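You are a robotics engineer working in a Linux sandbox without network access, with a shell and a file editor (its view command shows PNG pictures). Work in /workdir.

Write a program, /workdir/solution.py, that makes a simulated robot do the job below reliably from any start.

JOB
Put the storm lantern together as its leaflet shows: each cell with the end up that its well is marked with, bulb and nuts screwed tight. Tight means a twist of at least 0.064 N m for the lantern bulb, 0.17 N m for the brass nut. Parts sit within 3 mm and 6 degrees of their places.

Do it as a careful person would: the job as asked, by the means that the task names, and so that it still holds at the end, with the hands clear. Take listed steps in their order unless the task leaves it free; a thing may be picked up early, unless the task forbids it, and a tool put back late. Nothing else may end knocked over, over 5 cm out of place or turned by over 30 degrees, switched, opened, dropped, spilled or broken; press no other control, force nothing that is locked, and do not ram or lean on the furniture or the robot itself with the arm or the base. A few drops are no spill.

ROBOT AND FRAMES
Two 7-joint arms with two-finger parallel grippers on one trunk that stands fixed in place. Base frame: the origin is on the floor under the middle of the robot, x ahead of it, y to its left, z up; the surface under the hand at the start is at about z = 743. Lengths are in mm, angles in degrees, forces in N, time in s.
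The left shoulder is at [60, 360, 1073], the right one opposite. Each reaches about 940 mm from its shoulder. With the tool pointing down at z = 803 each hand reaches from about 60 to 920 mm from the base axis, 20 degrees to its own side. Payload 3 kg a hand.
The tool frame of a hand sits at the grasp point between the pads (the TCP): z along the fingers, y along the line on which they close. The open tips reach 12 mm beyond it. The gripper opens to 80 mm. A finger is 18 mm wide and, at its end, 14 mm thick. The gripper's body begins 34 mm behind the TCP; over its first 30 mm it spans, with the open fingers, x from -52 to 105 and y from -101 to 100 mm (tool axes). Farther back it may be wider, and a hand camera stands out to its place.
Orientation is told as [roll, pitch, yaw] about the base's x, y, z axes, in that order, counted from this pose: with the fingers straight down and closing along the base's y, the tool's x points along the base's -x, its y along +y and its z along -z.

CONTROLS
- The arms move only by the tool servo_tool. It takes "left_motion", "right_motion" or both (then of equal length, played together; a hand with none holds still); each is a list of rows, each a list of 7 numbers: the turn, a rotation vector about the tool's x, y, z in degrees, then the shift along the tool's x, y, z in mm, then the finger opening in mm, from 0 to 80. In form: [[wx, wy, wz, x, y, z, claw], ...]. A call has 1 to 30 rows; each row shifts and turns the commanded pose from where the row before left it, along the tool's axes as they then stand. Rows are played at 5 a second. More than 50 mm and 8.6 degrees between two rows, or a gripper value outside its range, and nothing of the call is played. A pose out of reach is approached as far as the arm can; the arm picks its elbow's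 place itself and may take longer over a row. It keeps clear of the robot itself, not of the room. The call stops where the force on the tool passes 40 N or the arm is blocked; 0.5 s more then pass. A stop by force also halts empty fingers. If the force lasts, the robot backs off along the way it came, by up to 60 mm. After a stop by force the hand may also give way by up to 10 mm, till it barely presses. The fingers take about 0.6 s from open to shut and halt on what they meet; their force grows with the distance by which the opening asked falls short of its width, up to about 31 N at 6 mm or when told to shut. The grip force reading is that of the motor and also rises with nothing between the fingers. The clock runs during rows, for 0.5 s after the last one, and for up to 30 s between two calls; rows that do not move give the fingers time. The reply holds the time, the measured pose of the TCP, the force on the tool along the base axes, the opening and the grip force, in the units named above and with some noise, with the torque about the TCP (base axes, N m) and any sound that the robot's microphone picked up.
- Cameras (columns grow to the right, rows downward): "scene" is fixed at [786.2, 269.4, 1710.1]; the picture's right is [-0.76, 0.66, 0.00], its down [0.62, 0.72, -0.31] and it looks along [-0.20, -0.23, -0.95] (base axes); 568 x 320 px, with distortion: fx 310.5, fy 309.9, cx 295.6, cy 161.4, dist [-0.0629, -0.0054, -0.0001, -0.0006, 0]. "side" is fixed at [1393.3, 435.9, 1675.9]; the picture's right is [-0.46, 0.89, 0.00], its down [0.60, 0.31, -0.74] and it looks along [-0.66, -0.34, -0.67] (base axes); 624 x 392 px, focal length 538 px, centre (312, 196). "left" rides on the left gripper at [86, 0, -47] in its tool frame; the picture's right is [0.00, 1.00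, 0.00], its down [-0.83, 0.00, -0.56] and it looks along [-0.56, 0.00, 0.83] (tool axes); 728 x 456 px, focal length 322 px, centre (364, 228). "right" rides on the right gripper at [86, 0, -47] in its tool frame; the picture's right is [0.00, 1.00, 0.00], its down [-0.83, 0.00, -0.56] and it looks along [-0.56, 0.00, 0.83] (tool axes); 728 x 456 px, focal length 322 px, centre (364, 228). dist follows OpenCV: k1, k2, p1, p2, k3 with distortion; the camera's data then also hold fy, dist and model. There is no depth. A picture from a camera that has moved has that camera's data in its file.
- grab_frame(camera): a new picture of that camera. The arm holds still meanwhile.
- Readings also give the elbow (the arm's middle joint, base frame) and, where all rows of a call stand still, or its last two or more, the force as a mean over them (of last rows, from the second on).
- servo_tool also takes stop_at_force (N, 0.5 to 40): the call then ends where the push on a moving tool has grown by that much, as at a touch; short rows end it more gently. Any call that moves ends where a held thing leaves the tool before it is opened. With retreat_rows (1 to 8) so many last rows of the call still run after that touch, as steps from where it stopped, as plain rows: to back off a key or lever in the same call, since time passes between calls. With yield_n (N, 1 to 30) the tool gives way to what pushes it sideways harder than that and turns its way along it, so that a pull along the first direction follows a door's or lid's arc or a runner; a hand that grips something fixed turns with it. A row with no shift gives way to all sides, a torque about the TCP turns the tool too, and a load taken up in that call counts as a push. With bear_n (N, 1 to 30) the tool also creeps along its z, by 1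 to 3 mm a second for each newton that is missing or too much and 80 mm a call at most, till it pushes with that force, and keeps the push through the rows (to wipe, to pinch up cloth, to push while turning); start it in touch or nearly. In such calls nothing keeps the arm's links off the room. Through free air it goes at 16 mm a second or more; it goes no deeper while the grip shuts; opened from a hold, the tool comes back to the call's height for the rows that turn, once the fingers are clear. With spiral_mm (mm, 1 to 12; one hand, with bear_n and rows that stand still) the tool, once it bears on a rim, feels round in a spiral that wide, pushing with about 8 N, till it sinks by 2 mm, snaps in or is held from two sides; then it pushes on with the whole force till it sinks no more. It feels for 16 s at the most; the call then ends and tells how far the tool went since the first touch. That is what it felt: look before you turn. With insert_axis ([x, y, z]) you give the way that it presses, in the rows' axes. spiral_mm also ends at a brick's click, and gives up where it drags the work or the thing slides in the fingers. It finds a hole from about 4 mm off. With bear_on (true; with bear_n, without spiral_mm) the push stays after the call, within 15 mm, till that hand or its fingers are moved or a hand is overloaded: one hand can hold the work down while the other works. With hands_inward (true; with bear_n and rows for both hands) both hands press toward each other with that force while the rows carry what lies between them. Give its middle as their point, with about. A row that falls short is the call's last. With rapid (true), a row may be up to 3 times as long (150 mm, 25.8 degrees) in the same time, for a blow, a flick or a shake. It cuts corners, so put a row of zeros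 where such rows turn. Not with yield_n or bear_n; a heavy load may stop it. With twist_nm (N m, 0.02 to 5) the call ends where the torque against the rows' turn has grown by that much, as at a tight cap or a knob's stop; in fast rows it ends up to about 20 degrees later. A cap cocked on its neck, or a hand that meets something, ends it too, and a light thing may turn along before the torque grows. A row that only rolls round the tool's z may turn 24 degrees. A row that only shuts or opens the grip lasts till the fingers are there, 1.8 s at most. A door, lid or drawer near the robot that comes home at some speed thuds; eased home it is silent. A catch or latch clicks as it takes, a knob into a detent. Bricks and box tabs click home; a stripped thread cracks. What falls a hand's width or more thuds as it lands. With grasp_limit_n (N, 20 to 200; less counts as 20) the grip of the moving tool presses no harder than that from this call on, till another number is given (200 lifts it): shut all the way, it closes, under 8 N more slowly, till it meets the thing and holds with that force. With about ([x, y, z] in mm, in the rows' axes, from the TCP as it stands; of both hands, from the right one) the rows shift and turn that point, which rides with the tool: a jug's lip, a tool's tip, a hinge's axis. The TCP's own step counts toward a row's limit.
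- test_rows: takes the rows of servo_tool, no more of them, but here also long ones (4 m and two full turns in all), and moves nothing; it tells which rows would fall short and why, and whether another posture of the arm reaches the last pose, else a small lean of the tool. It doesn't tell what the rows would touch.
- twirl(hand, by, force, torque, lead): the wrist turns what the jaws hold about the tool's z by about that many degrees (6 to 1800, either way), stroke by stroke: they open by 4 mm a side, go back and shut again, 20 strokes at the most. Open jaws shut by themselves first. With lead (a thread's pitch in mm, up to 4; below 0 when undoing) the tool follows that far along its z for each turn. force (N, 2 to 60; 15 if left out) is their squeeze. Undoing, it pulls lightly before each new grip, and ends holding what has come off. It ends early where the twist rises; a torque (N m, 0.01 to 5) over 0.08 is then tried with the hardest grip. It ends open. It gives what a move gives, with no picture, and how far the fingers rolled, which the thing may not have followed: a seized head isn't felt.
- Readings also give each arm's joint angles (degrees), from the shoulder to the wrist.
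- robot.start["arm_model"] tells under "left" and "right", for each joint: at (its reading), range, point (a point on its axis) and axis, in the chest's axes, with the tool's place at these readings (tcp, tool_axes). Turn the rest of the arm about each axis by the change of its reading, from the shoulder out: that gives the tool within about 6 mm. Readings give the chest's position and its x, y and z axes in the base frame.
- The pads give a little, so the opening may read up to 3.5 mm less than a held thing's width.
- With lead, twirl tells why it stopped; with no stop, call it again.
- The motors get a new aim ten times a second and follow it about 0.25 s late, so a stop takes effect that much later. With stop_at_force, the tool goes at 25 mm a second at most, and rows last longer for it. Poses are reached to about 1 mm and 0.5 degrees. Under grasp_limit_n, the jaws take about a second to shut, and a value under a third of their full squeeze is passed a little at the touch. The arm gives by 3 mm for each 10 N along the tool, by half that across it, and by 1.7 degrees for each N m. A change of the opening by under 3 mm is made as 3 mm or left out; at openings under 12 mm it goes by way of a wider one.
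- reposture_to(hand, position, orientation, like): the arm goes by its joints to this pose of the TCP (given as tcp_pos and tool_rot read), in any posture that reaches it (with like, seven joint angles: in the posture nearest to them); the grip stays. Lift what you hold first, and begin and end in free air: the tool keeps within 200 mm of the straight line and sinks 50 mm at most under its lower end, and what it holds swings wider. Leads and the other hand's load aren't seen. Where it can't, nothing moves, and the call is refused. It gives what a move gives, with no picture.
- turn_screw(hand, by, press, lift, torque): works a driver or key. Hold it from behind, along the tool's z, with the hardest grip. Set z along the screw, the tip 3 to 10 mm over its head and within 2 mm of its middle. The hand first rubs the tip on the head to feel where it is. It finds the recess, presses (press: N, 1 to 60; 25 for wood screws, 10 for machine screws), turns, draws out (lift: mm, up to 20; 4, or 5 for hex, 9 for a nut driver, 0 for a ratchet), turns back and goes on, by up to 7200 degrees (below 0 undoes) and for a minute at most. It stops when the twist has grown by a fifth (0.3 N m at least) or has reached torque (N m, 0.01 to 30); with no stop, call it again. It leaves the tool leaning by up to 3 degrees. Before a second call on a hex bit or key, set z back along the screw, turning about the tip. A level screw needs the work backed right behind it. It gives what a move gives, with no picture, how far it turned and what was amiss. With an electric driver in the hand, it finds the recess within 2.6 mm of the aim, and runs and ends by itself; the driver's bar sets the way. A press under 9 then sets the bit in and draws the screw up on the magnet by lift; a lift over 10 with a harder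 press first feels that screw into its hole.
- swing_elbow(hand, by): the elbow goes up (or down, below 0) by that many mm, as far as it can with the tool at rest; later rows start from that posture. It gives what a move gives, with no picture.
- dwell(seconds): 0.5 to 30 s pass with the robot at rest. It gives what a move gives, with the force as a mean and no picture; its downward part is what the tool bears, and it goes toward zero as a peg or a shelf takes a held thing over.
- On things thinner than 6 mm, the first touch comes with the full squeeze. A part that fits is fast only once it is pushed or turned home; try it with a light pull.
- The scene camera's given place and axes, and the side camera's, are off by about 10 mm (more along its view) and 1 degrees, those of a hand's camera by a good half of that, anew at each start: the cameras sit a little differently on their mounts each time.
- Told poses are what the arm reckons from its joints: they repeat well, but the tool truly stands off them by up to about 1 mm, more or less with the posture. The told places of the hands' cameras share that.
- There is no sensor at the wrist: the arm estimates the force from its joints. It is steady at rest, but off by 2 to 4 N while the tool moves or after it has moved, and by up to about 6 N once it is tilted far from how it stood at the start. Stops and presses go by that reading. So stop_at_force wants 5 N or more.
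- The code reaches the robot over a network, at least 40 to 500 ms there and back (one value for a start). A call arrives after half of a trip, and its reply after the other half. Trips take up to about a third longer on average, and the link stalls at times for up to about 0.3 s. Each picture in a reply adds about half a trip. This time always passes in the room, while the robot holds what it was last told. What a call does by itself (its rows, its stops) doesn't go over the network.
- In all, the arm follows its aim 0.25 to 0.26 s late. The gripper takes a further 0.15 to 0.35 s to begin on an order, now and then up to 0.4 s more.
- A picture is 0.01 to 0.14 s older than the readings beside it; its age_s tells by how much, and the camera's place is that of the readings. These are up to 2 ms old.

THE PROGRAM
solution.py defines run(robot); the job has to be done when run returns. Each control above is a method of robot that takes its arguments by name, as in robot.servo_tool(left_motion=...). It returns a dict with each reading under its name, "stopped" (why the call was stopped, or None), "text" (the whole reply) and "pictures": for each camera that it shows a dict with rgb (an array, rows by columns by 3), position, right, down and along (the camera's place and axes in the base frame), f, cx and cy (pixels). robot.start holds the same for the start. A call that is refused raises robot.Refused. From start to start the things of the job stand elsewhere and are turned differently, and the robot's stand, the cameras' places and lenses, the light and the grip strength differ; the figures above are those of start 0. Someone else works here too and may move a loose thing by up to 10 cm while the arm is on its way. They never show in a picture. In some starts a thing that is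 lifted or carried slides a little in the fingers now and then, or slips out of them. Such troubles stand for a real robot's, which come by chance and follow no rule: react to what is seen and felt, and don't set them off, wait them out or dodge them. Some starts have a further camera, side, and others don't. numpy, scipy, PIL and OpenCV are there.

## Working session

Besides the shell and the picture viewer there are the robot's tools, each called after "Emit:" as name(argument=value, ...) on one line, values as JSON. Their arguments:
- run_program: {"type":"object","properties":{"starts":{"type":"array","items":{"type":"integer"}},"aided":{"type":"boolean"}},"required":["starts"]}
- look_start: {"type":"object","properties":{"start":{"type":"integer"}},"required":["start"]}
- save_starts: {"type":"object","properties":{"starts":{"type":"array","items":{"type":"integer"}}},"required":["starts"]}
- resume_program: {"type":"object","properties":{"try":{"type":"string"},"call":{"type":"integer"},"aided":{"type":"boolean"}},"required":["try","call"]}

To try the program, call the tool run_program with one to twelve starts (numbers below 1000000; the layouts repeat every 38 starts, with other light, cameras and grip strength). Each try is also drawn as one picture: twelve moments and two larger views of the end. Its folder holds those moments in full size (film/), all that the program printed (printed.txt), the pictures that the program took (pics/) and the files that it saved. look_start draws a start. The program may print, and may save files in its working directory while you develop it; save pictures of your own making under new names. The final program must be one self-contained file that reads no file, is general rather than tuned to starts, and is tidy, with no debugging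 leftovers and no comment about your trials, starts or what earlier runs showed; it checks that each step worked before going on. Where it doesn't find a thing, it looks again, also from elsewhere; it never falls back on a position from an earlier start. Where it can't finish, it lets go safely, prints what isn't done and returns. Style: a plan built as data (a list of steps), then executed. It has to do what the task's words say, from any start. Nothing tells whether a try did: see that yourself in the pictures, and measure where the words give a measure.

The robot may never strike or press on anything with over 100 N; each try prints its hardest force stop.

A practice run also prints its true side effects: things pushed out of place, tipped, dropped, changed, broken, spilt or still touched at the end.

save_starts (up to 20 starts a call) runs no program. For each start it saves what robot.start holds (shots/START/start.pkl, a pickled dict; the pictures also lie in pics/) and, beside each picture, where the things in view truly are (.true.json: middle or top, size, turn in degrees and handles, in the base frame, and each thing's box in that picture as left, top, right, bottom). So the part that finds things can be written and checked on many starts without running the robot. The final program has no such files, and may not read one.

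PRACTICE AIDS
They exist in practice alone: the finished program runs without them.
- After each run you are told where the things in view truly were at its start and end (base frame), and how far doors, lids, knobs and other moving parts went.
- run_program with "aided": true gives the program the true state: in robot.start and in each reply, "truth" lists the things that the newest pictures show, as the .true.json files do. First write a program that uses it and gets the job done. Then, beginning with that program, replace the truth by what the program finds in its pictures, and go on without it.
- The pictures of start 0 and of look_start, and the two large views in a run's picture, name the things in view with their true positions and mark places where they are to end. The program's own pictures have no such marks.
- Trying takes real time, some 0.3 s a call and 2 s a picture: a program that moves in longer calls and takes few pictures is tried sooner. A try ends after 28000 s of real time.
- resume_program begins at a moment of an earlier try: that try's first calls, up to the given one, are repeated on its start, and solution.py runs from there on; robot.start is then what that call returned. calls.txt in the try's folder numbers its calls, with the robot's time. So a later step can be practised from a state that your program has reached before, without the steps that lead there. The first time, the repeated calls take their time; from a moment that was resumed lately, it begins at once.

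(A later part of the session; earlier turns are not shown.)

```bash
cd /workdir/dev; cat p4_bench.py p6_hands.py
```

```text
# ---------------------------------------------------------------- the bench

SURVEY_SPOTS = [(330, 130), (560, 130), (790, 130), (790, -60), (560, -60), (330, -60), (480, -230), (760, -230)]
TABLE_MIDDLE = (580, -40)
SURROUNDINGS = (30, 210, 280, 300), (0, 285, 285, 380)      # so far beyond the parts, things may stand so high
GAZE = unit((-0.56, 0.0, 0.83))
HIGH = TABLE + ROD_TOP + 22     # what is carried above this clears the rods
LOOKOUT = 105.0                 # from a grasp back to where the part is looked at first


def ring(middle):
    return [middle + 45 * heading(angle) for angle in (0, 120, 240)]


def sag(poses):
    """How far a way dips under the lower of its ends."""
    return min(poses[0][2, 3], poses[-1][2, 3]) - min(pose[2, 3] for pose in poses)


class Bench:
    """What is known of the things on the table, and how to get about among them."""

    def __init__(self, robot):
        self.robot = robot
        self.arms = [Arm(robot, 'left'), Arm(robot, 'right')]
        self.base = None
        self.lantern_lost = False
        self.least_match = 0.4  # share of the lantern's lines that a picture has to show
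        self.parts = []
        self.border = ConvexHull(np.multiply(CORNERS, (290, 135)) + TABLE_MIDDLE).equations
        self.marks = []
        self.bumps = []         # tool poses at which a hand met something unforeseen

    def other(self, arm):
        return self.arms[1 - self.arms.index(arm)]

    def standing(self, *but):
        """The base and the parts that are not in a hand."""
        skipped = [*but, *(arm.held for arm in self.arms)]
        return [part for part in [self.base, *self.parts] if part and part not in skipped]

    def obstacles(self, *but):
        return np.concatenate([part.cloud for part in self.standing(*but)] + [np.zeros((1, 3))])

    def lantern(self):
        return [part for part in self.standing() if part.placed]

    def near(self, point, *but):
        return [part.thing for part in self.standing(*but) if np.linalg.norm(part.middle - point) < 250]

    def move_base(self, motion):
        for part in self.lantern():
            part.pose = motion @ part.pose

    # -- room to move

    def overhang(self, tool, boxes):
        """How deep the hand or the wrist reaches into the unknown: a slope that rises round where the parts lie."""
        points = np.concatenate([hand_corners(tool, boxes), wrist_underside(tool)])
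        outside = (points[:, :2] @ self.border[:, :2].T + self.border[:, 2]).max(axis=1)
        return float(max(0, (np.interp(outside, *SURROUNDINGS) + TABLE - points[:, 2]).max()))

    def gap(self, arm, joints, points):
        """Room that the arm has in a posture, from the table and from the points."""
        tool, boxes = arm.forward(joints)[0], arm.boxes()
        return min(hand_corners(tool, boxes)[:, 2].min() - TABLE, hand_gap(tool, boxes, points), arm.link_gap(joints, points))

    def raised(self, arm, tool):
        """The pose, lifted as far as the arm can to bring the hand and its load above the rods and the unknown."""
        need = max(HIGH - hand_corners(tool, arm.boxes())[:, 2].min(), self.overhang(tool, arm.boxes()))
        lifts = [moved(tool, lift * Z) for lift in np.arange(need, 0, -15)]
        return next((pose for pose in lifts if arm.posture(pose) is not None), tool)

    def rise(self, arm):
        top = self.raised(arm, arm.aim)
        stopped = distance(top, arm.aim) > 3 and arm.follow([top])
        if stopped:
            raise Trouble(f'the {arm.side} arm {stopped}')

    def crossing(self, arm, start, end):
        """Postures that lead from start to end, with the hand drawn in as far as it takes to clear everything."""
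        other = self.other(arm)
        points = np.concatenate([self.obstacles()[::2], apply(other.tool, hand_shape(OPEN).cloud[::9])])

        def overhang(joints):
            return self.overhang(arm.forward(joints)[0], arm.boxes())
        room = min(18, self.gap(arm, start, points), self.gap(arm, end, points)) - 2
        depth = max(overhang(start), overhang(end)) + 5
        for share in (0, 0.2, 0.4, 0.7, 1):
            way = [start, arm.drawn_in(start, share), arm.drawn_in(end, share), end]
            legs = [np.linspace(a, b, int(np.linalg.norm((b - a) / (2, 2, 3, 2, 4, 4, 8))) + 2) for a, b in zip(way, way[1:])]
            if (all(self.gap(arm, joints, points) >= room and overhang(joints) <= depth for leg in legs for joints in leg)
                    and all(sag([arm.forward(joints)[0] for joints in leg]) < 35 for leg in legs)):
                return way
        raise Trouble(f'no clear way for the {arm.side} arm')

    def travel(self, arm, goal):
        """Go up, across by the joints, and slowly down to the goal."""
        above = self.raised(arm, goal)
        end = arm.posture(above)
        if end is None:
            raise Trouble(f'the {arm.side} arm cannot reach its goal')
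        self.rise(arm)
        arm.swing(self.crossing(arm, arm.joints, end), above)
        DEBUG('went', arm.side, arm.joints.round().astype(int).tolist(), P(arm.tool), distance(arm.tool, above))
        if above is not goal:
            arm.creep(goal)

    def rest_pose(self, arm):
        return shift(370, np.sign(arm.shoulder[1]) * 400, 1230) @ downward(0)

    def parked(self, arm):
        return distance(arm.tool, self.rest_pose(arm)) < 10

    def park(self, arm):
        if not self.parked(arm):
            self.travel(arm, self.rest_pose(arm))

    def go(self, arm, goal):
        """Travel with the other arm out of the way."""
        self.park(self.other(arm))
        self.travel(arm, goal)

    def go_over(self, arm, goal):
        self.go(arm, self.raised(arm, goal))

    # -- looking

    def viewpoint(self, arm, target, yaw, lean, reach, floor):
        """A pose with the target in the middle of the picture and the whole hand above `floor`, or None."""
        outward = bearing(target - arm.shoulder)
        for extra in (0, 12, 24, 36, 48):
            pose = turn(-extra * heading(outward + 90)) @ downward(yaw, lean)
            pose = moved(pose, target - apply(pose, CAMERA + reach * GAZE))
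            gaze = pose[:3, :3] @ GAZE
            pose = moved(pose, gaze / gaze[2] * max(0, floor - hand_corners(pose, arm.boxes())[:, 2].min()))
            if gaze[2] < -0.5 and arm.posture(pose) is not None and arm.posture(moved(pose, 40 * Z)) is not None:
                return pose
        return None

    def look_down(self, arm, spot, yaw=0.0):
        """A wide picture of the table round a spot, if the arm can take one."""
        pose = self.viewpoint(arm, np.r_[spot[:2], TABLE], yaw, -30, 300, TABLE + 270)
        if pose is None:
            return []
        self.go_over(arm, pose)
        return [arm.look()]

    def look_round(self, middle, spots, yaw):
        """Wide pictures of the spots, taken by the nearer of the free hands where it can."""
        arms = sorted((arm for arm in self.arms if not arm.held), key=lambda arm: np.linalg.norm(arm.shoulder[:2] - middle[:2]))
        spots = np.clip(np.array(spots)[:, :2], np.min(SURVEY_SPOTS, axis=0), np.add(np.max(SURVEY_SPOTS, axis=0), 60))
        return [view for spot in spots for view in self.look_down(arms[0], spot, yaw) or self.look_down(arms[-1], spot, yaw)]

    def set_up_camera(self, arm, views):
        """Look at the base from all round and learn from it how the camera sits."""
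        side, target = np.sign(arm.shoulder[1]), apply(self.base.pose, (0, 0, 57))
        outward, views = bearing(target - arm.shoulder), list(views)
        for stations in (((85, 0, 240), (40, 10, 250), (0, -25, 250), (-45, 0, 330), (-95, 0, 240)),
                         ((-70, -15, 280), (-20, 5, 260), (20, -10, 300), (65, -15, 280))):
            for yaw, lean, reach in stations:
                pose = self.viewpoint(arm, target, outward + side * yaw, lean, reach, TABLE + ROD_TOP + 25)
                if pose is not None:
                    self.go_over(arm, pose)
                    views.append(arm.look())
            pose, agreement = calibrate(arm, self.base.pose, views)
            if agreement > 0.75:
                self.base.pose = pose
                return views
        raise Trouble(f'the {arm.side} camera does not show the base clearly')

    def sweep(self):
        """Wide pictures of the whole table, by camera; sights the base in them."""
        views = {arm: [] for arm in self.arms}
        for yaw in (0, 50):
            for arm, spots in zip(self.arms, (SURVEY_SPOTS[:5], SURVEY_SPOTS[3:])):
                for spot in spots:
                    for view in self.look_down(arm, spot, yaw * np.sign(arm.shoulder[1])):
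                        views[arm].append(view)
                        seen = None if self.base else sight_base(view, spot, 260, np.arange(0, 90, 6))
                        if seen is not None:
                            self.base = Part(KINDS['base'], upright(seen, TABLE), placed=True)
            if self.base:
                return views
        raise Trouble('the base is not in sight')

    def survey(self):
        """Find the base, set up both cameras on it, find the parts and read the marks of the wells."""
        self.base, self.parts = None, []
        wide = self.sweep()
        views = [view for arm in self.arms[::-1] for view in self.set_up_camera(arm, wide[arm])]
        survey, kinds = Survey(views, TABLE_MIDDLE, 440), list(KINDS.values())[1:]
        for kind in kinds:
            self.parts += survey.find(kind, kind.tilts[:1], kind.count, self.standing())
        DEBUG('survey', P(self.base.pose), [(p.kind.name[-4:], round(p.score, 2), p.sights) for p in self.parts])
        self.marks = [self.read_mark(corner, views) for corner in CORNERS]
        for part in [part for part in self.parts if part.sights < 2 or part.score < part.kind.least_score + 0.12]:
            if not self.verify(part, self.standing(part), views):
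                self.parts.remove(part)
        for kind in kinds:
            while kind.holds and sum(part.kind is kind for part in self.parts) < kind.count:
                self.parts.append(self.search(kind, views=views))
        self.border = ConvexHull(self.obstacles()[:-1, :2]).equations
        DEBUG('survey', self.marks, [(p.kind.name[-4:], P(p.pose)) for p in self.parts])

    def read_mark(self, corner, views):
        """+1 or -1: the sign printed beside the well in that corner."""
        spots = np.array([(0, 3), (0, -3), (3, 0), (-3, 0), (4, 4), (-4, -4), (4, -4), (-4, 4)])
        spots = apply(self.base.pose, np.c_[spots + np.multiply(corner, 40), np.full(len(spots), DECK)])
        upright = level = 0.0
        for view in views:
            if np.linalg.norm(view.camera[:3, 3] - spots[0]) < 330 and view.shows(spots, [self.base.thing]).all():
                light = view.sample(view.project(spots))[:, 0]
                light = light - np.median(light[4:])
                upright, level = upright + light[:2].mean(), level + light[2:4].mean()
        return 1 if upright > 0.55 * level else -1

    def sight_lantern(self, views, load=None):
        """Refit the lantern, as far as it is built, to pictures in which the hand may hold a load."""
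        was = self.base.pose
        self.move_base(upright(self.base.pose, TABLE) @ inverse(self.base.pose))
        firm = [part for part in self.lantern() if not part.kind.round]
        for view in views:
            view.blockers = [(load.kind.shape, view.tool @ view.arm.hold)] if load else []
        best, motion = 0.0, None
        for reach in (4, 11):
            change, score = fit([part.thing for part in firm], views, self.base.pose, (0.15, 0.15, 2, 3, 3, 0.7),
                                self.near(self.base.middle, *firm), reach)
            best, motion = (score, change) if score > best + 0.03 else (best, motion)
            if best > 0.55:
                break
        for view in views:
            view.blockers = []
        self.lantern_lost = best < self.least_match
        if self.lantern_lost:
            DEBUG('lantern lost', best)
            raise Trouble('the lantern does not show where it stood')
        self.move_base(motion)
        DEBUG('lantern', (inverse(was) @ self.base.pose)[:3, 3], P(self.base.pose), best, reach)

    def seek_lantern(self):
        """Find the lantern anew by its topmost firm part."""
        middle, firm = self.base.middle, [part for part in self.lantern() if not part.kind.round]
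        top = max(firm, key=lambda part: part.pose[2, 3])
        views = self.look_round(middle, ring(middle), 0)
        views = [view for view in views if view.arm is views[0].arm]
        yaws, fits = bearing(top.pose[:3, 0]) + np.arange(-84, 85, 6), []
        for pose in Survey(views, middle, 200).candidates(top.kind.shape, shift(0, 0, top.pose[2, 3] - TABLE), yaws, 3):
            for spin in (0, 90, -90):
                guess = pose @ turn(spin * Z) @ inverse(top.pose)
                change, score = fit([(part.kind.shape, guess @ part.pose) for part in firm], views,
                                    guess @ self.base.pose, (0.15, 0.15, 5, 5, 5, 1), reach=8)
                fits += [(score, change @ guess)] if guess[0, 0] > 0 else []
        score, motion = max(fits, key=lambda pair: pair[0], default=(0, None))
        DEBUG('seek lantern', score, motion is not None and P(motion @ self.base.pose))
        if score < 0.45:
            raise Trouble('the lantern is not in sight')
        if distance(motion @ self.base.pose, self.base.pose) < 3:
            self.least_match = 0.28
        self.move_base(motion)
        self.lantern_lost = False

    def confirm(self, part, views):
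        """Refit a loose part to new pictures; returns whether they, and the newest of them, show it where it was."""
        was, known = part.pose, self.standing(part)
        if all(rate(part, some, known) > part.kind.least_score for some in [views[-1:], views][:len(views)]):
            return True
        DEBUG('not confirmed', part.kind.name, P(was), P(part.pose), part.score)
        part.pose = was
        return False

    def verify(self, part, known, views):
        """Take new pictures of a part's place, which are added to the views; returns whether it shows in them."""
        closer = self.look_round(part.middle, ring(part.middle)[1:], 15)
        views += closer
        there = bool(closer) and rate(part, closer, known) > part.kind.least_score
        DEBUG('verify', part.kind.name, P(part.pose), part.score, part.sights)
        return there

    def search(self, kind, last=None, views=()):
        """Find a part that is none of the known ones: round its last place, then all over the table."""
        rounds = [(np.array(TABLE_MIDDLE), SURVEY_SPOTS, 440, yaw) for yaw in (25, -25)]
        if last is not None:
            rounds.insert(0, (last, ring(last), 230, 0))
        views, known = list(views), self.standing()
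        for middle, spots, half, yaw in rounds:
            views += self.look_round(middle, spots, yaw)
            for part in Survey(views, middle, half).find(kind, kind.tilts, 2, known):
                DEBUG('search', kind.name, half, P(part.pose), part.score, part.sights)
                if self.verify(part, known, views):
                    return part
        raise Trouble(f'the {kind.name} is not in sight')

    def seek(self, part, views=()):
        """Find a part that is not where it was; it is forgotten if that fails."""
        self.parts.remove(part)
        self.parts.append(self.search(part.kind, part.middle, views))

# ---------------------------------------------------------------- handling parts

class Hands:
    """Takes parts up, passes them from hand to hand and puts them down."""

    def __init__(self, bench):
        self.bench, self.planner = bench, Planner(bench)

    def shut_on(self, arm, kind, width):
        arm.grip(0)
        found = arm.width
        if not -5 < found - width < 3:
            arm.grip(width + 12)
            raise Trouble(f'the fingers shut to {found:.0f} mm where the {kind.name} should be')

    def close_on(self, arm, part, width):
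        self.shut_on(arm, part.kind, width)
        DEBUG('closed', part.kind.name, arm.width, arm.reply[arm.side + '_finger_force'], arm.force)
        arm.held, arm.hold, arm.held_width = part, inverse(arm.tool) @ part.pose, arm.width

    def let_go(self, arm, room):
        arm.held = None
        arm.grip(arm.width + room)

    def withdraw(self, arm, back=30.0):
        stopped = arm.follow([arm.aim @ shift(0, 0, -back)], step=15)
        if stopped:
            raise Trouble(f'the {arm.side} arm {stopped}')
        self.bench.rise(arm)

    def pick(self, part, grasp):
        """Take a part from the table; returns False where it turns out to lie elsewhere."""
        bench, arm, planned, views = self.bench, grasp.arm, part.pose, []

        def tool(back):
            return part.pose @ inverse(grasp.hold) @ shift(0, 0, -back)

        def creep(*backs):
            try:
                arm.creep(*map(tool, backs))
            except Trouble:
                bench.bumps.append(tool(0))
                raise
        arm.grip(grasp.opening)
        bench.go_over(arm, tool(LOOKOUT))
        for way in ((LOOKOUT, 40), (30, 0)):
            views.append(arm.look())
            there = bench.confirm(part, views)
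            DEBUG('pick look', part.kind.name, P(part.pose), part.score)
            if not there or distance(planned, part.pose) > 4:
                self.withdraw(arm, 0)
                if not there:
                    bench.seek(part, views[-1:])
                return False
            creep(*way)
        self.close_on(arm, part, grasp.width)
        arm.move(moved(arm.aim, 45 * Z), step=15)
        self.regard(arm, arm.look())
        return True

    def regard(self, arm, view):
        """Measure in a picture how the part sits in the fingers."""
        part = arm.held
        for reach, slack in ((6, 1), (24, 3)):
            spread = slack * np.array([1.0, 3.0, 1.5, 2.0, 0.4, 1.0])
            motion, score = fit([(part.kind.shape, view.tool @ arm.hold)], [view], view.tool, spread, reach=reach)
            change = inverse(view.tool) @ motion @ view.tool
            DEBUG('regard', part.kind.name, change[:3, 3], turn_between(np.eye(4), change), score)
            if score > part.kind.least_score:
                arm.hold = spun_like(change @ arm.hold, arm.hold) if part.kind.round else change @ arm.hold
                part.pose = arm.tool @ arm.hold
                return
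        raise Trouble(f'it does not show how the {part.kind.name} sits in the fingers')

    def pass_on(self, giver, take):
        """Pass the held part to the other hand; returns that arm."""
        bench, part, taker = self.bench, giver.held, self.bench.other(giver)
        poses = self.planner.meeting(giver, take)
        if not poses:
            raise Trouble(f'the {part.kind.name} cannot be passed on as it is held')
        DEBUG('meeting', P(poses[0]), P(poses[1]))
        bench.go(giver, poses[0])
        self.regard(giver, giver.look())
        hold, seen, views = spun_like(take, inverse(poses[1]) @ part.pose), part.pose, []
        taker.grip(giver.width + 16)
        bench.travel(taker, seen @ inverse(hold) @ shift(0, 0, -PASSING))
        for back in (75, 30):
            taker.creep(seen @ inverse(hold) @ shift(0, 0, -back))
            views.append(taker.look())
            motion, score = fit([(part.kind.shape, seen)], views, taker.tool, (1, 1, 0, 2, 2, 2),
                                [(hand_shape(round(giver.width)), giver.tool)], reach=8)
            DEBUG('pass', (inverse(taker.tool) @ motion @ taker.tool)[:3, :3] @ Z, (motion @ seen - seen)[:3, 3], score)
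            seen = spun_like(motion @ seen, seen)
        if score < part.kind.least_score:
            raise Trouble(f'the {taker.side} hand does not see the {part.kind.name} in the other hand')
        taker.creep(seen @ inverse(hold))
        part.pose = seen
        self.close_on(taker, part, giver.width)
        self.let_go(giver, 16)
        giver.move(giver.aim @ shift(0, 0, -PASSING), step=20)
        self.regard(taker, taker.look())
        return taker

    def put_down(self, arm, pose):
        """Set the held part on the table."""
        part = arm.held

        def tool(rise):
            return moved(pose, rise * Z) @ inverse(arm.hold)
        self.bench.go(arm, tool(30))
        self.regard(arm, arm.look())
        arm.creep(tool(8))
        arm.follow([tool(-2)], step=1.5, stop_at_force=6)
        self.let_go(arm, 12)
        part.pose = pose
        self.withdraw(arm)

    def fetch(self, place):
        """Get a part for the place into a hand that can seat it; returns that arm."""
        bench, kind = self.bench, place.kind
        for _ in range(7):
            arm = next((arm for arm in bench.arms if arm.held), None)
            if arm:
                route = self.planner.onward(arm, place)
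            else:
                if all(part.placed for part in bench.parts if part.kind is kind):
                    bench.parts.append(bench.search(kind))
                route = self.planner.next_route([part for part in bench.parts if part.kind is kind and not part.placed], place)
                if not route:
                    raise Trouble(f'no hand can get at the {kind.name}')
                arm = route.grasp.arm
                DEBUG('route', route.part.kind.name, arm.side, P(route.part.pose), route.cost, route.grasp.width, route.take is not None, route.lay is not None)
                if not self.pick(route.part, route.grasp):
                    continue
            if route.lay is None:
                return arm if route.take is None else self.pass_on(arm, route.take)
            self.put_down(arm, route.lay)
        raise Trouble(f'no hand can bring the {kind.name} to its place')

    def back_off(self):
        """Take both hands clear of whatever they are at; returns the parts that have left the fingers."""
        bench, lost, reply = self.bench, [], self.bench.robot.dwell(seconds=1)
        for arm in bench.arms:
            arm.take(reply)
            arm.aim = arm.tool
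            if arm.held and arm.width < arm.held_width - 4:
                lost.append(arm.held)
                arm.held = None
        for arm in sorted(bench.arms, key=lambda arm: bool(arm.held)):
            if distance(arm.tool, bench.other(arm).tool) < PASSING - 10:
                self.withdraw(arm, PASSING)
            elif not bench.parked(arm):
                self.withdraw(arm, 0 if arm.held else 30)
        return lost

    def retire(self):
        """Put down what is held, and park both arms."""
        self.back_off()
        for arm in self.bench.arms:
            if arm.held:
                self.put_down(arm, self.planner.anywhere(arm))
        for arm in self.bench.arms:
            self.bench.park(arm)
```

```bash
cd /workdir/dev; cat p5_plan.py p2_parts.py; cat dbg.py deep.py res.py
```

```text
# ---------------------------------------------------------------- choosing grips

PASSING = 100.0                 # how far back a hand starts and ends when a part is passed on


@dataclass
class Grasp:
    arm: Arm
    hold: np.ndarray            # the part's pose in the tool frame
    width: float
    opening: float
    cost: float


@dataclass
class Route:
    """How a part gets into the hand that puts it in: straight, or by way of the other hand or the table."""
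    part: Part
    grasp: Grasp                # None where the part is in a hand already
    cost: float = 0.0
    take: np.ndarray = None     # the other hand's hold
    lay: np.ndarray = None      # where the part is put down to be taken anew


def levelled(pose):
    """The pose of a round part, spun so that its y axis is level."""
    return pose @ turn(bearing(-pose[2, :2] if np.hypot(*pose[2, :2]) > 0.03 else pose[0, :2]) * Z)


def strain(arm, tool, joints):
    """Cost of a posture near the end of the arm's reach or of a joint's range."""
    stretch = np.linalg.norm(tool[:3, 3] - 207 * tool[:3, 2] - arm.shoulder)
    return 0.004 * stretch + 0.12 * max(0, stretch - 755) + 0.25 * max(0, 30 - arm.joint_room(joints))


class Planner:
    """Chooses grips and tool poses that keep the hands clear of everything else."""

    def __init__(self, bench):
        self.bench = bench

    def grasps(self, arm, part, options):
        """Which of the (hold, width) options the arm can take the part with where it lies, the best first."""
        points, own = self.bench.obstacles(part), part.cloud
        close = points[np.linalg.norm(points - part.middle, axis=1) < 260]
        pose = levelled(part.pose) if part.kind.round else part.pose
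        found = [self.rate_grasp(arm, part, pose @ inverse(hold), width, points, close, own) for hold, width in options]
        return sorted(filter(None, found), key=lambda grasp: grasp.cost)

    def rate_grasp(self, arm, part, tool, width, points, close, own):
        lean = angle_between(tool[:3, 2], -Z)
        if lean > 57 or abs(tool[2, 1]) > 0.3:
            return None
        opening = min(OPEN, width + 16)
        sink = max(0, TABLE + 1.5 - hand_corners(tool, finger_boxes(opening))[:, 2].min())
        tool = tool @ shift(0, 0, sink / tool[2, 2])
        joints = arm.posture(tool) if sink < 6 else None
        if joints is None or hand_gap(tool, finger_boxes(opening), own) < 0.8:
            return None
        way = [tool, tool @ shift(0, 0, -30), tool @ shift(0, 0, -65), tool @ shift(0, 0, -LOOKOUT),
               moved(tool, 50 * Z), moved(tool @ shift(0, 0, -LOOKOUT), 60 * Z)]
        gap = min(hand_gap(pose, finger_boxes(opening), close) for pose in way)
        if gap < 6:
            opening -= 8
            gap = min(hand_gap(pose, finger_boxes(opening), close) for pose in way) - 1
        headroom = arm.link_gap(joints, points)
        if gap < 1.5 or headroom < 3 or arm.posture(at_height(tool, TABLE + 240)) is None:
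            return None
        sight = segment_gap(apply(way[1], CAMERA), part.middle, close) if len(close) else 40
        bumps = sum(distance(tool, bump) < 130 and np.linalg.norm(turn_between(tool, bump)) < 28 for bump in self.bench.bumps)
        cost = (0.15 * lean + max(0, 14 - gap) + 0.6 * max(0, 25 - headroom) + 0.4 * max(0, 20 - sight) + 25 * bumps
                + strain(arm, tool, joints) + 0.2 * self.bench.overhang(tool, finger_boxes(opening)))
        return Grasp(arm, inverse(tool) @ part.pose, width, opening, cost)

    def seating(self, arm, hold, width, place):
        """(cost, spin about the seat's axis, height above the seat to let go at), or None."""
        base, kind, points = self.bench.base.pose, place.kind, self.bench.obstacles(place.part)
        seat, drops = base @ place.seat, place.drops
        points = points[(np.linalg.norm(points[:, :2] - seat[:2, 3], axis=1) < 170) & (points[:, 2] > TABLE + DECK - 4)]
        local = apply(inverse(base), points)
        rods = (local[:, 2] > DECK + 10) & (np.hypot(np.abs(local[:, 0]) - ROD_X, local[:, 1]) < 4)
        rods &= np.linalg.norm(points[:, :2] - seat[:2, 3], axis=1) > 5
        boxes, best = finger_boxes(width + 7), None
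        over = max(place.entry + place.looks[0][1] + 3, HIGH + 3 - apply(seat, kind.shape.cloud)[:, 2].min())
        spins = range(0, 360, 5 if kind.round else 180)
        if place.thread:
            spins = place.thread.stroke / 2 - bearing(inverse(hold)[:3, 0]) + np.array([0, 180])
        for spin in spins:
            tool = seat @ turn(spin * Z) @ inverse(hold)
            joints = arm.posture(tool)
            if joints is None or arm.posture(moved(tool, over * Z)) is None:
                continue
            cost = strain(arm, tool, joints)
            if place.thread:
                cost += 0.2 * max(0, place.thread.stroke + 60 - arm.roll_room(joints))
            room = min(hand_gap(moved(tool, rise * Z), boxes, points[rods]) for rise in range(drops[-1], 130, 25))
            for drop in drops[::-1]:
                pose = moved(tool, drop * Z)
                room = min(room, hand_gap(pose, boxes, points[rods]))
                if room < 3.5 or hand_gap(pose, boxes, points[~rods & (local[:, 2] < 150 if place.thread else True)]) < 1.3:
                    break
                option = cost + 0.3 * drop + max(0, 11 - room), spin, drop
                best = min(option, best or option)
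        return best

    def pairings(self, giver, give, take, width, least=0.3):
        """Tool poses (giver's, taker's) that pass a part from one hold to the other above the origin; best first."""
        taker, boxes, options, pairs = self.bench.other(giver), finger_boxes(width + 16), [], []
        hand = hand_shape(round(width) + 16).cloud
        for spin in range(0, 360, 90):
            between = spun_like(take, np.eye(4)) @ turn(spin * Z) @ inverse(spun_like(give, np.eye(4)))
            room = min(hand_gap(pose, boxes, hand) for pose in (between, inverse(between)))
            for swing, lean, roll in product((65, 90, 115), (45, 62, 76, 90), range(0, 360, 30)) if room > least else ():
                pose = turn(-np.sign(taker.shoulder[1]) * swing * Z) @ turn((180 - lean) * Y) @ turn(roll * Z)
                pair = pose @ between, pose
                depth = -min(hand_corners(tool, boxes)[:, 2].min() for tool in pair)
                slant = max(angle_between(tool[:3, 2], -Z) for tool in pair)
                options.append((0.1 * (depth + slant) + 0.5 * max(0, 8 - room) + 4 * abs(between[1, 1]), pair))
        for cost, pair in sorted(options, key=lambda option: option[0])[:60]:
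            tools = [moved(tool, (520, 0, TABLE + 170)) for tool in pair]
            postures = [arm.posture(tool) for arm, tool in zip((giver, taker), tools)]
            if all(joints is not None for joints in postures):
                pairs.append((cost + sum(map(strain, (giver, taker), tools, postures)), pair))
        return [pair for _, pair in sorted(pairs, key=lambda option: option[0])]

    def meeting(self, giver, take):
        """Tool poses (giver's, taker's) for passing the held part on, low over a free piece of the table; or None."""
        bench, arms = self.bench, (giver, self.bench.other(giver))
        points, boxes = bench.obstacles()[::2], finger_boxes(giver.width + 16)
        pairs = self.pairings(giver, giver.hold, take, giver.width)[:8]

        def cost(spot):
            to_lantern, to_middle = (np.linalg.norm(spot[:2] - at[:2]) for at in (bench.base.middle, np.array((540, 20))))
            return spot[2] + 2 * max(0, 150 - to_lantern) + 0.3 * to_middle

        def clear(arm, tool):
            if bench.overhang(tool, boxes) or hand_gap(tool, boxes, points) < 22:
                return False
            joints = arm.posture(tool)
            return joints is not None and arm.joint_room(joints) > 8 and arm.link_gap(joints, points) > 20
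        spots = np.mgrid[420:700:45, -90:120:40, TABLE + 90:TABLE + 480:30].reshape(3, -1).T
        for spot, pair in product(sorted(spots, key=cost), pairs):
            if all(clear(arm, moved(tool, spot) @ shift(0, 0, -back)) for back in (PASSING, 0, 50) for arm, tool in zip(arms, pair)):
                return [moved(tool, spot) for tool in pair]
        return None

    def route(self, part, place):
        """The cheapest way to get the part into a hand that can seat it, without putting it down, or None."""
        kind, routes = part.kind, []
        straight = place.straight_holds()
        final, width = straight[0]
        for arm in self.bench.arms:
            if not kind.round:
                for grasp in self.grasps(arm, part, straight):
                    seating = self.seating(arm, grasp.hold, width, place)
                    routes += [Route(part, grasp, grasp.cost + seating[0])] if seating else []
                continue
            seating = self.seating(arm, final, width, place)
            if not seating:
                continue
            routes += [Route(part, grasp, grasp.cost + seating[0]) for grasp in self.grasps(arm, part, straight)[:1]]
            if part.pose[2, 2] * place.seat[2, 2] < 0.5:
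                routes += self.passing_routes(self.bench.other(arm), part, final, width, seating[0])
        return min(routes, key=lambda route: route.cost, default=None)

    def passing_routes(self, giver, part, take, width, cost):
        """The best route by which the giver picks the part and passes it on; hands that meet in a V can do so low."""
        def total(grasp):
            return cost + grasp.cost + 0.3 * angle_between(grasp.hold[:3, :3] @ take[2, :3], Z) - 30
        tried = []
        for grasp in sorted(self.grasps(giver, part, [option for option in part.kind.holds if option[1] == width]), key=total):
            sort = np.round(inverse(grasp.hold)[2, [0, 2, 3]] * (5, 5, 0.2)).tolist()
            if sort not in tried and self.pairings(giver, grasp.hold, take, width, 3):
                return [Route(part, grasp, total(grasp), take=take)]
            tried.append(sort)
        return []

    def spots(self, part):
        """Free places on the table for a part, the handiest first."""
        bench, radius = self.bench, np.hypot(*(part.cloud - part.middle)[:, :2].T).max()
        points = bench.obstacles(part)[:-1, :2]
        grid = np.mgrid[200:950:20, -450:350:20].reshape(2, -1).T
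        inside = -(grid @ bench.border[:, :2].T + bench.border[:, 2]).max(axis=1) - radius
        room = cKDTree(points).query(grid)[0] - radius
        reach = np.sort([np.linalg.norm(grid - arm.shoulder[:2], axis=1) for arm in bench.arms], axis=0)
        cost = (0.5 * np.maximum(0, 50 - room) + 0.3 * np.maximum(0, 25 - inside) + 0.2 * np.maximum(0, reach[0] - 730)
                + 0.1 * np.maximum(0, reach[1] - 740) + 0.01 * np.linalg.norm(grid - part.middle[:2], axis=1))
        order = [k for k in np.argsort(cost) if room[k] > 12 and inside[k] > max(-30, 15 - radius)]
        chosen = []
        for spot in grid[order]:
            if all(np.linalg.norm(spot - other) > 45 for other in chosen):
                chosen.append(spot)
        return chosen[:8]

    def lay_down(self, arm, part, hold, width, wanted):
        """A pose on the table for the part, held like this, at which `wanted()` comes true; or None."""
        was, points = part.pose, self.bench.obstacles(part)
        try:
            for spot in self.spots(part):
                options = []
                for tilt in part.kind.tilts:
                    for yaw in range(0, 360, 30):
                        part.pose = shift(spot, TABLE) @ turn(yaw * Z) @ part.kind.resting(tilt)
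                        if tilt % 180:
                            part.pose = part.pose @ turn(-bearing(hold[2, :2]) * Z)
                        grasp = self.rate_grasp(arm, part, part.pose @ inverse(hold), width, points, points, part.cloud)
                        options += [(grasp.cost, part.pose)] if grasp else []
                    if options:
                        break
                for _, part.pose in sorted(options, key=lambda option: option[0])[:4]:
                    if wanted():
                        return part.pose
        finally:
            part.pose = was
        return None

    def shifting(self, part, wanted):
        """A route that lays the part elsewhere on the table, so that `wanted()` comes true; or None."""
        grasps = [grasp for arm in self.bench.arms for grasp in self.grasps(arm, part, part.kind.holds)[:2]]
        for grasp in sorted(grasps, key=lambda grasp: grasp.cost):
            lay = self.lay_down(grasp.arm, part, grasp.hold, grasp.width, wanted)
            if lay is not None:
                return Route(part, grasp, grasp.cost, lay=lay)
        return None

    def next_route(self, parts, place):
        """How to go on with getting one of the parts to the seat: straight, by the table, or by making room."""
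        routes = list(filter(None, (self.route(part, place) for part in parts)))
        routes = routes or list(filter(None, (self.shifting(part, lambda: self.route(part, place)) for part in parts)))
        if routes:
            return min(routes, key=lambda route: route.cost)

        def within_grasp(part):
            return any(self.grasps(arm, part, part.kind.holds) for arm in self.bench.arms)
        pairs = [(np.linalg.norm(part.middle - other.middle), part, other)
                 for part in parts if not within_grasp(part) for other in self.bench.standing(*parts) if not other.placed]
        for _, part, other in sorted(pairs, key=lambda pair: pair[0])[:3]:
            route = self.shifting(other, lambda: within_grasp(part))
            if route:
                return route
        return None

    def onward(self, arm, place):
        """How to go on with a part that is in a hand already."""
        part, (final, width) = arm.held, place.straight_holds()[0]
        if part.kind is place.kind:
            if arm.hold[2, 2] * place.seat[2, 2] < -0.9 and self.seating(arm, arm.hold, arm.width, place):
                return Route(part, None)
            if (part.kind.round and abs(arm.width - width) < 4 and self.pairings(arm, arm.hold, final, width)
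                    and self.seating(self.bench.other(arm), final, width, place)):
                return Route(part, None, take=final)
        return Route(part, None, lay=self.anywhere(arm))

    def anywhere(self, arm):
        """A pose on the table for the held part: at rest if the hand can lay it so, else as it hangs."""
        part = arm.held
        pose = self.lay_down(arm, part, arm.hold, arm.width, lambda: True)
        if pose is None:
            points, boxes = self.bench.obstacles(), arm.boxes()
            down = TABLE + 2 - hand_corners(arm.tool, boxes)[:, 2].min()
            steps = [np.r_[spot - part.middle[:2], down] for spot in self.spots(part)]
            pose = moved(part.pose, max(steps, key=lambda step: hand_gap(moved(arm.tool, step), boxes, points)))
        return pose

    def nearer_base(self):
        """A pose for the base that brings both rods within an arm's easy reach, or None if they are."""
        base = self.bench.base

        def stretch(pose):
            rods = apply(pose, [(ROD_X, 0, 0), (-ROD_X, 0, 0), (0, 35, 0), (0, -35, 0)])[:, :2]
            return min(np.linalg.norm(rods - arm.shoulder[:2], axis=1).max() for arm in self.bench.arms)
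        if stretch(base.pose) < 790:
            return None
        others = cKDTree(self.bench.obstacles(base)[:, :2])
        options = [moved(base.pose, far * heading(way)) @ turn(yaw * Z)
                   for far in (25, 35, 44) for way in range(0, 360, 10) for yaw in (-24, -12, 0, 12, 24)]
        outline = base.kind.shape.cloud[::7]
        return min(options, key=lambda pose: max(stretch(pose), 770)
                   + 3 * max(0, 12 - others.query(apply(pose, outline)[:, :2])[0].min()))

def ears(bottom, top):
    return [body for side in (1, -1) for body in (
        Body([(7.5, bottom), (7.5, top)], sharp=[1], at=(side * 53.5, 0), core=(10, 1.4)),
        Body([(3.3, bottom), (3.3, top)], sharp=[1], at=(side * ROD_X, 0), hollow=True))]


TABLE = 743.0
ROD_X, ROD_TOP, WELL_XY, DECK = 62.0, 172.0, 23.0, 48.0
CORNERS = ((1, 1), (-1, 1), (-1, -1), (1, -1))
BASE = Shape(
    Body([(18.3, 1), (18.3, DECK)], sharp=[1], core=(31.6, 31.6)),
    *[Body([(16.95, 8), (16.95, DECK)], sharp=[1], at=np.multiply(c, WELL_XY), hollow=True) for c in CORNERS],
    *[Body([(2.8, 23), (2.8, 150), (2.95, 151), (2.95, 170.4), (2, ROD_TOP)], sharp=[4], at=(x, 0))
      for x in (ROD_X, -ROD_X)],
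    *[Body([(1, 0), (1, 20)], at=(x, 0), core=(9, 8), outlined=False) for x in (60, -60)])
LID = Shape(
    Body([(18.3, 0), (18.3, 25.4)], sharp=[1], core=(31.5, 31.5)), *ears(0, 7.7),
    Body([(25.2, 25.4), (25.2, 29.5)], sharp=[0]), Body([(23.7, 25.4), (23.7, 29.5)], sharp=[0, 1], hollow=True),
    Body([(13.1, 25.4), (13.1, 43.9)], sharp=[0, 1]), Body([(7.2, 30), (7.2, 43.9)], sharp=[1], hollow=True))
HOOD = Shape(
    Body([(49.9, 6), (49.9, 11), (15, 24)]), *ears(6.5, 10.7),
    Body([(4, 24), (4, 54)], core=(14, 0.1), outlined=False))
CELL = Shape(Body([(13.6, 0), (15.6, 0.01), (16.2, 0.6), (16.2, 41.2), (16.2, 59.4), (15.6, 60), (12.9, 60.01)],
                  sharp=[0, 3, 6]))
CONE = Shape(
    Body([(21.4, 0), (22, 4.4), (22, 8.6), (16.4, 17.2)], sharp=[3]),
    Body([(13.4, 0.8), (13.4, 17.2)], sharp=[0, 1], hollow=True))
GLOBE = Shape(
    Body([(29.25, 0), (29.25, 76)], sharp=[1]), Body([(26.8, 0), (26.8, 76)], sharp=[0, 1], hollow=True), clear=True)
BULB = Shape(Body([(6.6, 0), (6.6, 12), (10.8, 12.01), (15.1, 16.2), (15.1, 42.2), (12.1, 51), (6.2, 56.1), (1, 57.5)],
                  sharp=[0, 1, 2]))
NUT = Shape(
    Body([(7.7, 0), (7.7, 6.2), (12.1, 6.21), (12.1, 15), (11.2, 16.1)]),
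    Body([(2.8, 0), (2.8, 16.1)], sharp=[1], hollow=True))
STAND = Shape(Body([(12, 0), (12, 16)], sharp=[1]), Body([(7.5, 0), (7.5, 16)], sharp=[1], hollow=True))


# Colour tests take the logarithms of red : green, blue : green, and green : the green of the table nearby.

def green(red, blue, light):
    return red < -0.13


def yellow(red, blue, light):
    return (blue < -0.42) & (red > -0.05) & (light > -1)


def navy(red, blue, light):
    return (blue > -0.05) & (red < 0.03)


def white(red, blue, light):
    return (light > 0.1) & (np.abs(red) < 0.15) & (blue > -0.22)


def shade(red, blue, light):
    return (light < -0.3) & (red > -0.15)


def plain(red, blue, light):
    return (np.abs(light) < 0.45) & (red > -0.15) & (blue > -0.45)


def circle(radius, height):
    return np.array([radius * heading(angle) + height * Z for angle in range(0, 360, 30)])


def hold_at(height, pitch, roll=0.0, twist=0.0):
    """A part's pose in the tool frame: gripped at a height on its axis, the tool pitched away from that axis."""
    return inverse(shift(0, 0, height) @ turn(roll * Z) @ turn((180 + pitch) * Y) @ turn(twist * Z))


def holds(width, *grips, rolls=range(0, 360, 15), twist=0):
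    """(hold, width between the pads) for each (height, pitch) and each roll about the part's axis."""
    return [(hold_at(height, signed, roll, twist), width)
            for height, pitch in grips for roll in rolls for signed in sorted({pitch, -pitch % 360})]


@dataclass(eq=False)
class Kind:
    """What a sort of part looks like, how it may rest, and where it can be gripped."""
    name: str
    shape: Shape
    count: int
    colours: list
    holds: list
    tilts: tuple = (0,)         # of its axis at rest on the table; the usual one first
    round: bool = True
    tippy: bool = False
    least_score: float = 0.45

    def resting(self, tilt):
        """Its pose on a table at the origin."""
        pose = turn(tilt * Y) @ shift(0, 0, -self.shape.height / 2)
        return moved(pose, -apply(pose, self.shape.cloud)[:, 2].min() * Z)


KINDS = {kind.name: kind for kind in (
    Kind('base', BASE, 1, [(green, circle(46, DECK + 0.1))],
         holds(36, (DECK - 2, 0), rolls=(45, 135, 225, 315)), round=False),
    Kind('battery lid', LID, 1, [(green, circle(40, 25.5)), (white, circle(10, 44))],
         holds(26.2, (45.5, 0), (47, 15), (48, 30), (48, 42), rolls=range(0, 360, 5)), round=False),
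    Kind('hood', HOOD, 1, [(green, circle(40, 15))],
         holds(8, (48, 0), (48, 15), (48, 30), (48, 42), rolls=(0, 180))
         + holds(36, (42, 15), (42, 30), (42, 42), rolls=(90, 270)), round=False),
    Kind('globe', GLOBE, 1, [],
         holds(58.5, (68, 0), (66, 15), (64, 30), (62, 42), (20, 90), (8, 180)), tilts=(0, 90), least_score=0.3),
    Kind('cell', CELL, 4, [(yellow, circle(14.5, 60.1)), (yellow, circle(16.3, 45)), (navy, circle(16.3, 22))],
         holds(32.4, (55, 0), (52, 15), (50, 30), (49, 42), (47, 55), (44, 90), (16, 90), (5, 180))
         + holds(61, (30.5, 90), twist=90), tilts=(0, 90, 180), tippy=True),
    Kind('bulb', BULB, 1, [(white, circle(15.2, 35)), (white, circle(12.3, 51))],
         holds(30.2, (47, 0), (19, 90), (19, 105), (19, 120), (19, 75))
         + holds(57.5, (28.7, 90), twist=90) + holds(57.5, (28.7, 90), twist=-90), tilts=(90,), tippy=True),
    Kind('reflector cone', CONE, 1, [(shade, circle(7, 1)), (plain, circle(19.5, 13))],
         holds(44, (13.5, 0), (15, 15), (16, 30), (16, 42), (3, 180)), tilts=(0, 180), least_score=0.35),
    Kind('brass nut', NUT, 2, [(yellow, circle(7.5, 16.2)), (yellow, circle(12.2, 11))],
         holds(24.2, (18, 0), (16, 15), (16, 30), (16, 42), (11, 90), (4, 180)), tilts=(0, 40, 75, 180), tippy=True),
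    Kind('bulb stand', STAND, 1, [(white, circle(9.8, 16.1)), (shade, circle(3, 8))], holds=[], least_score=0.62))}


@dataclass(eq=False)
class Part:
    kind: Kind
    pose: np.ndarray
    placed: bool = False
    score: float = 0.0          # how well the last pictures showed it
    sights: int = 0             # how many pictures those were

    @property
    def thing(self):
        return self.kind.shape, self.pose

    @property
    def cloud(self):
        return apply(self.pose, self.kind.shape.cloud)

    @property
    def middle(self):
        return apply(self.pose, (0, 0, min(self.kind.shape.height, 76) / 2))

    def overlaps(self, other):
        if np.linalg.norm(self.middle - other.middle) > 160:
            return False
        gaps = cKDTree(other.cloud[:, :2]).query(self.cloud[::3, :2])[0]
        return np.mean(gaps < 3) > 0.3


import pickle as _pk, time as _tm, os as _os, traceback as _tb
_VIEWS=[]; _LOG=open('log.txt','w')
def DEBUG(*a):
    print('%.0f'%max(x.reply['t'] for x in _B[0].arms), '#%d'%(len(_VIEWS)-1), *[np.round(x,2) if isinstance(x,(float,np.ndarray,np.floating)) else x for x in a],file=_LOG,flush=True)
def look(self):
    r=self.robot.grab_frame(camera=self.side); pic=r['pictures'][self.side]
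    v=View(self,pic)
    _VIEWS.append(dict(side=self.side,tool=self.tool.copy(),width=self.width,pic={k:pic[k] for k in pic if k!='rgb'},t=self.reply['t'],mount=self.mount_error.copy(),
        jpg=cv2.imencode('.png',np.asarray(pic['rgb']))[1],truth=r.get('truth'),
        held=self.held and (self.held.kind.name,self.hold.copy()),tag=TAG[0],parts=_B and [(p.kind.name,p.pose.copy(),p.placed) for p in _B[0].standing()]))
    v.n=len(_VIEWS)-1
    return v
Arm.look=look
TAG=['']; _B=[]
def SAVE():
    _pk.dump(_VIEWS,open('views.pkl','wb'))
def STATE(b,name):
    _pk.dump(dict(t=max(a.reply['t'] for a in b.arms),base=b.base.pose,parts=[(p.kind.name,p.pose,p.placed) for p in b.parts],border=b.border,marks=b.marks,mount=[a.mount_error for a in b.arms],
      arms=[(a.opening,a.held and b.parts.index(a.held),a.hold,a.aim) for a in b.arms]),open(name+'.pkl','wb'))
    DEBUG('STATE',name)
def RESTORE(b,f):
    d=_pk.load(open(f,'rb')); b.base=Part(KINDS['base'],d['base'],True); b.parts=[Part(KINDS[n],p,pl) for n,p,pl in d['parts']]; b.border=d['border']; b.marks=d['marks']
    for a,m,(o,h,hold,aim) in zip(b.arms,d['mount'],d['arms']): a.mount_error=m; a.opening=o; a.held=None if h is None else b.parts[h]; a.hold=hold
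def P(p): return '[%.1f %.1f %.1f|t%.1f y%.1f]'%(*p[:3,3],angle_between(p[:3,2],Z),bearing(p[:3,0]))

def TRUE(arm,place,gently):
    if not _DEEP[0] or not gently: return ''
    arm.look(); return [(t['name'][-4:],t['yaw'],t['centre'][2],t['tilt']) for t in _VIEWS[-1]['truth'] or [] if t['name'] in('brass nut','lantern bulb','lantern base') and t['centre'][2]>800]
_DEEP=[0]

def TRACE(): return str(__import__('sys').exc_info()[1])+' @ '+' < '.join('%s:%d'%(f.name,f.lineno) for f in _tb.extract_tb(__import__('sys').exc_info()[2])[::-1])
def MARK(plan):
    b=_B[0]; k=sum(s.done for s in plan); TAG[0]=plan[k].title
    _pk.dump(dict(t=max(a.reply['t'] for a in b.arms),base=b.base.pose,parts=[(p.kind.name,p.pose,p.placed) for p in b.parts],border=b.border,marks=b.marks,mount=[a.mount_error for a in b.arms],
      arms=[(a.opening,a.held and b.parts.index(a.held),a.hold,a.aim) for a in b.arms],k=k,calls=_N[0],
      places=[(0,0)]*_K[0]+[(s.place and s.place.part in b.parts and [b.parts.index(s.place.part)],s.place and s.place.turns) for s in plan]),open('k%02d.pkl'%(k+_K[0]),'wb'))
    return 'k%d call %d'%(k+_K[0],_N[0])
_K=[0]
_N=[0]
class _Counted:
    def __init__(s,r): s.r=r
    def __getattr__(s,n):
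        v=getattr(s.r,n)
        if n in('start','Refused'): return v
        def f(**k):
            out=v(**k); _N[0]+=1
            snd=__import__('re').findall(r'[^\n]*(?:sound|microphone|thud|click|crack|hear)[^\n]*',out.get('text',''))
            if out.get('stopped') and not k.get('stop_at_force') and not k.get('twist_nm') or snd: DEBUG('CALL',_N[0],n,out.get('stopped'),snd)
            return out
        return f
_run=run; _init=Bench.__init__
def _binit(s,r): _init(s,r); _B[:]=[s]
Bench.__init__=_binit
def run(robot):
    t=_tm.time()
    try: _run(_Counted(robot))
    except SystemExit: pass
    except Exception: print(_tb.format_exc()[-900:])
    finally: SAVE(); print('real %.0f cpu %.0f'%(_tm.time()-t,_tm.process_time()))
_DEEP[0]=1

def RESUME(run,k):
    global build_plan
    f='/workdir/runs/%s/k%02d.pkl'%(run,k); d=_pk.load(open(f,'rb')); _K[0]=k; _N[0]=d['calls']; bp=build_plan
    def clean(p):
        q=p.copy(); q[:3,:3]=Rotation.from_matrix(p[:3,:3]).as_matrix(); return q
    def survey(b):
        RESTORE(b,f)
        for p in [b.base,*b.parts]: p.pose=clean(p.pose)
    def plan(marks):
        pl=bp(marks)
        for s,(i,t) in zip(pl,d['places']):
            if i: s.place.part=_B[0].parts[i[0]]; s.place.turns=t
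        return pl[k:]
    Bench.survey=survey; build_plan=plan
```

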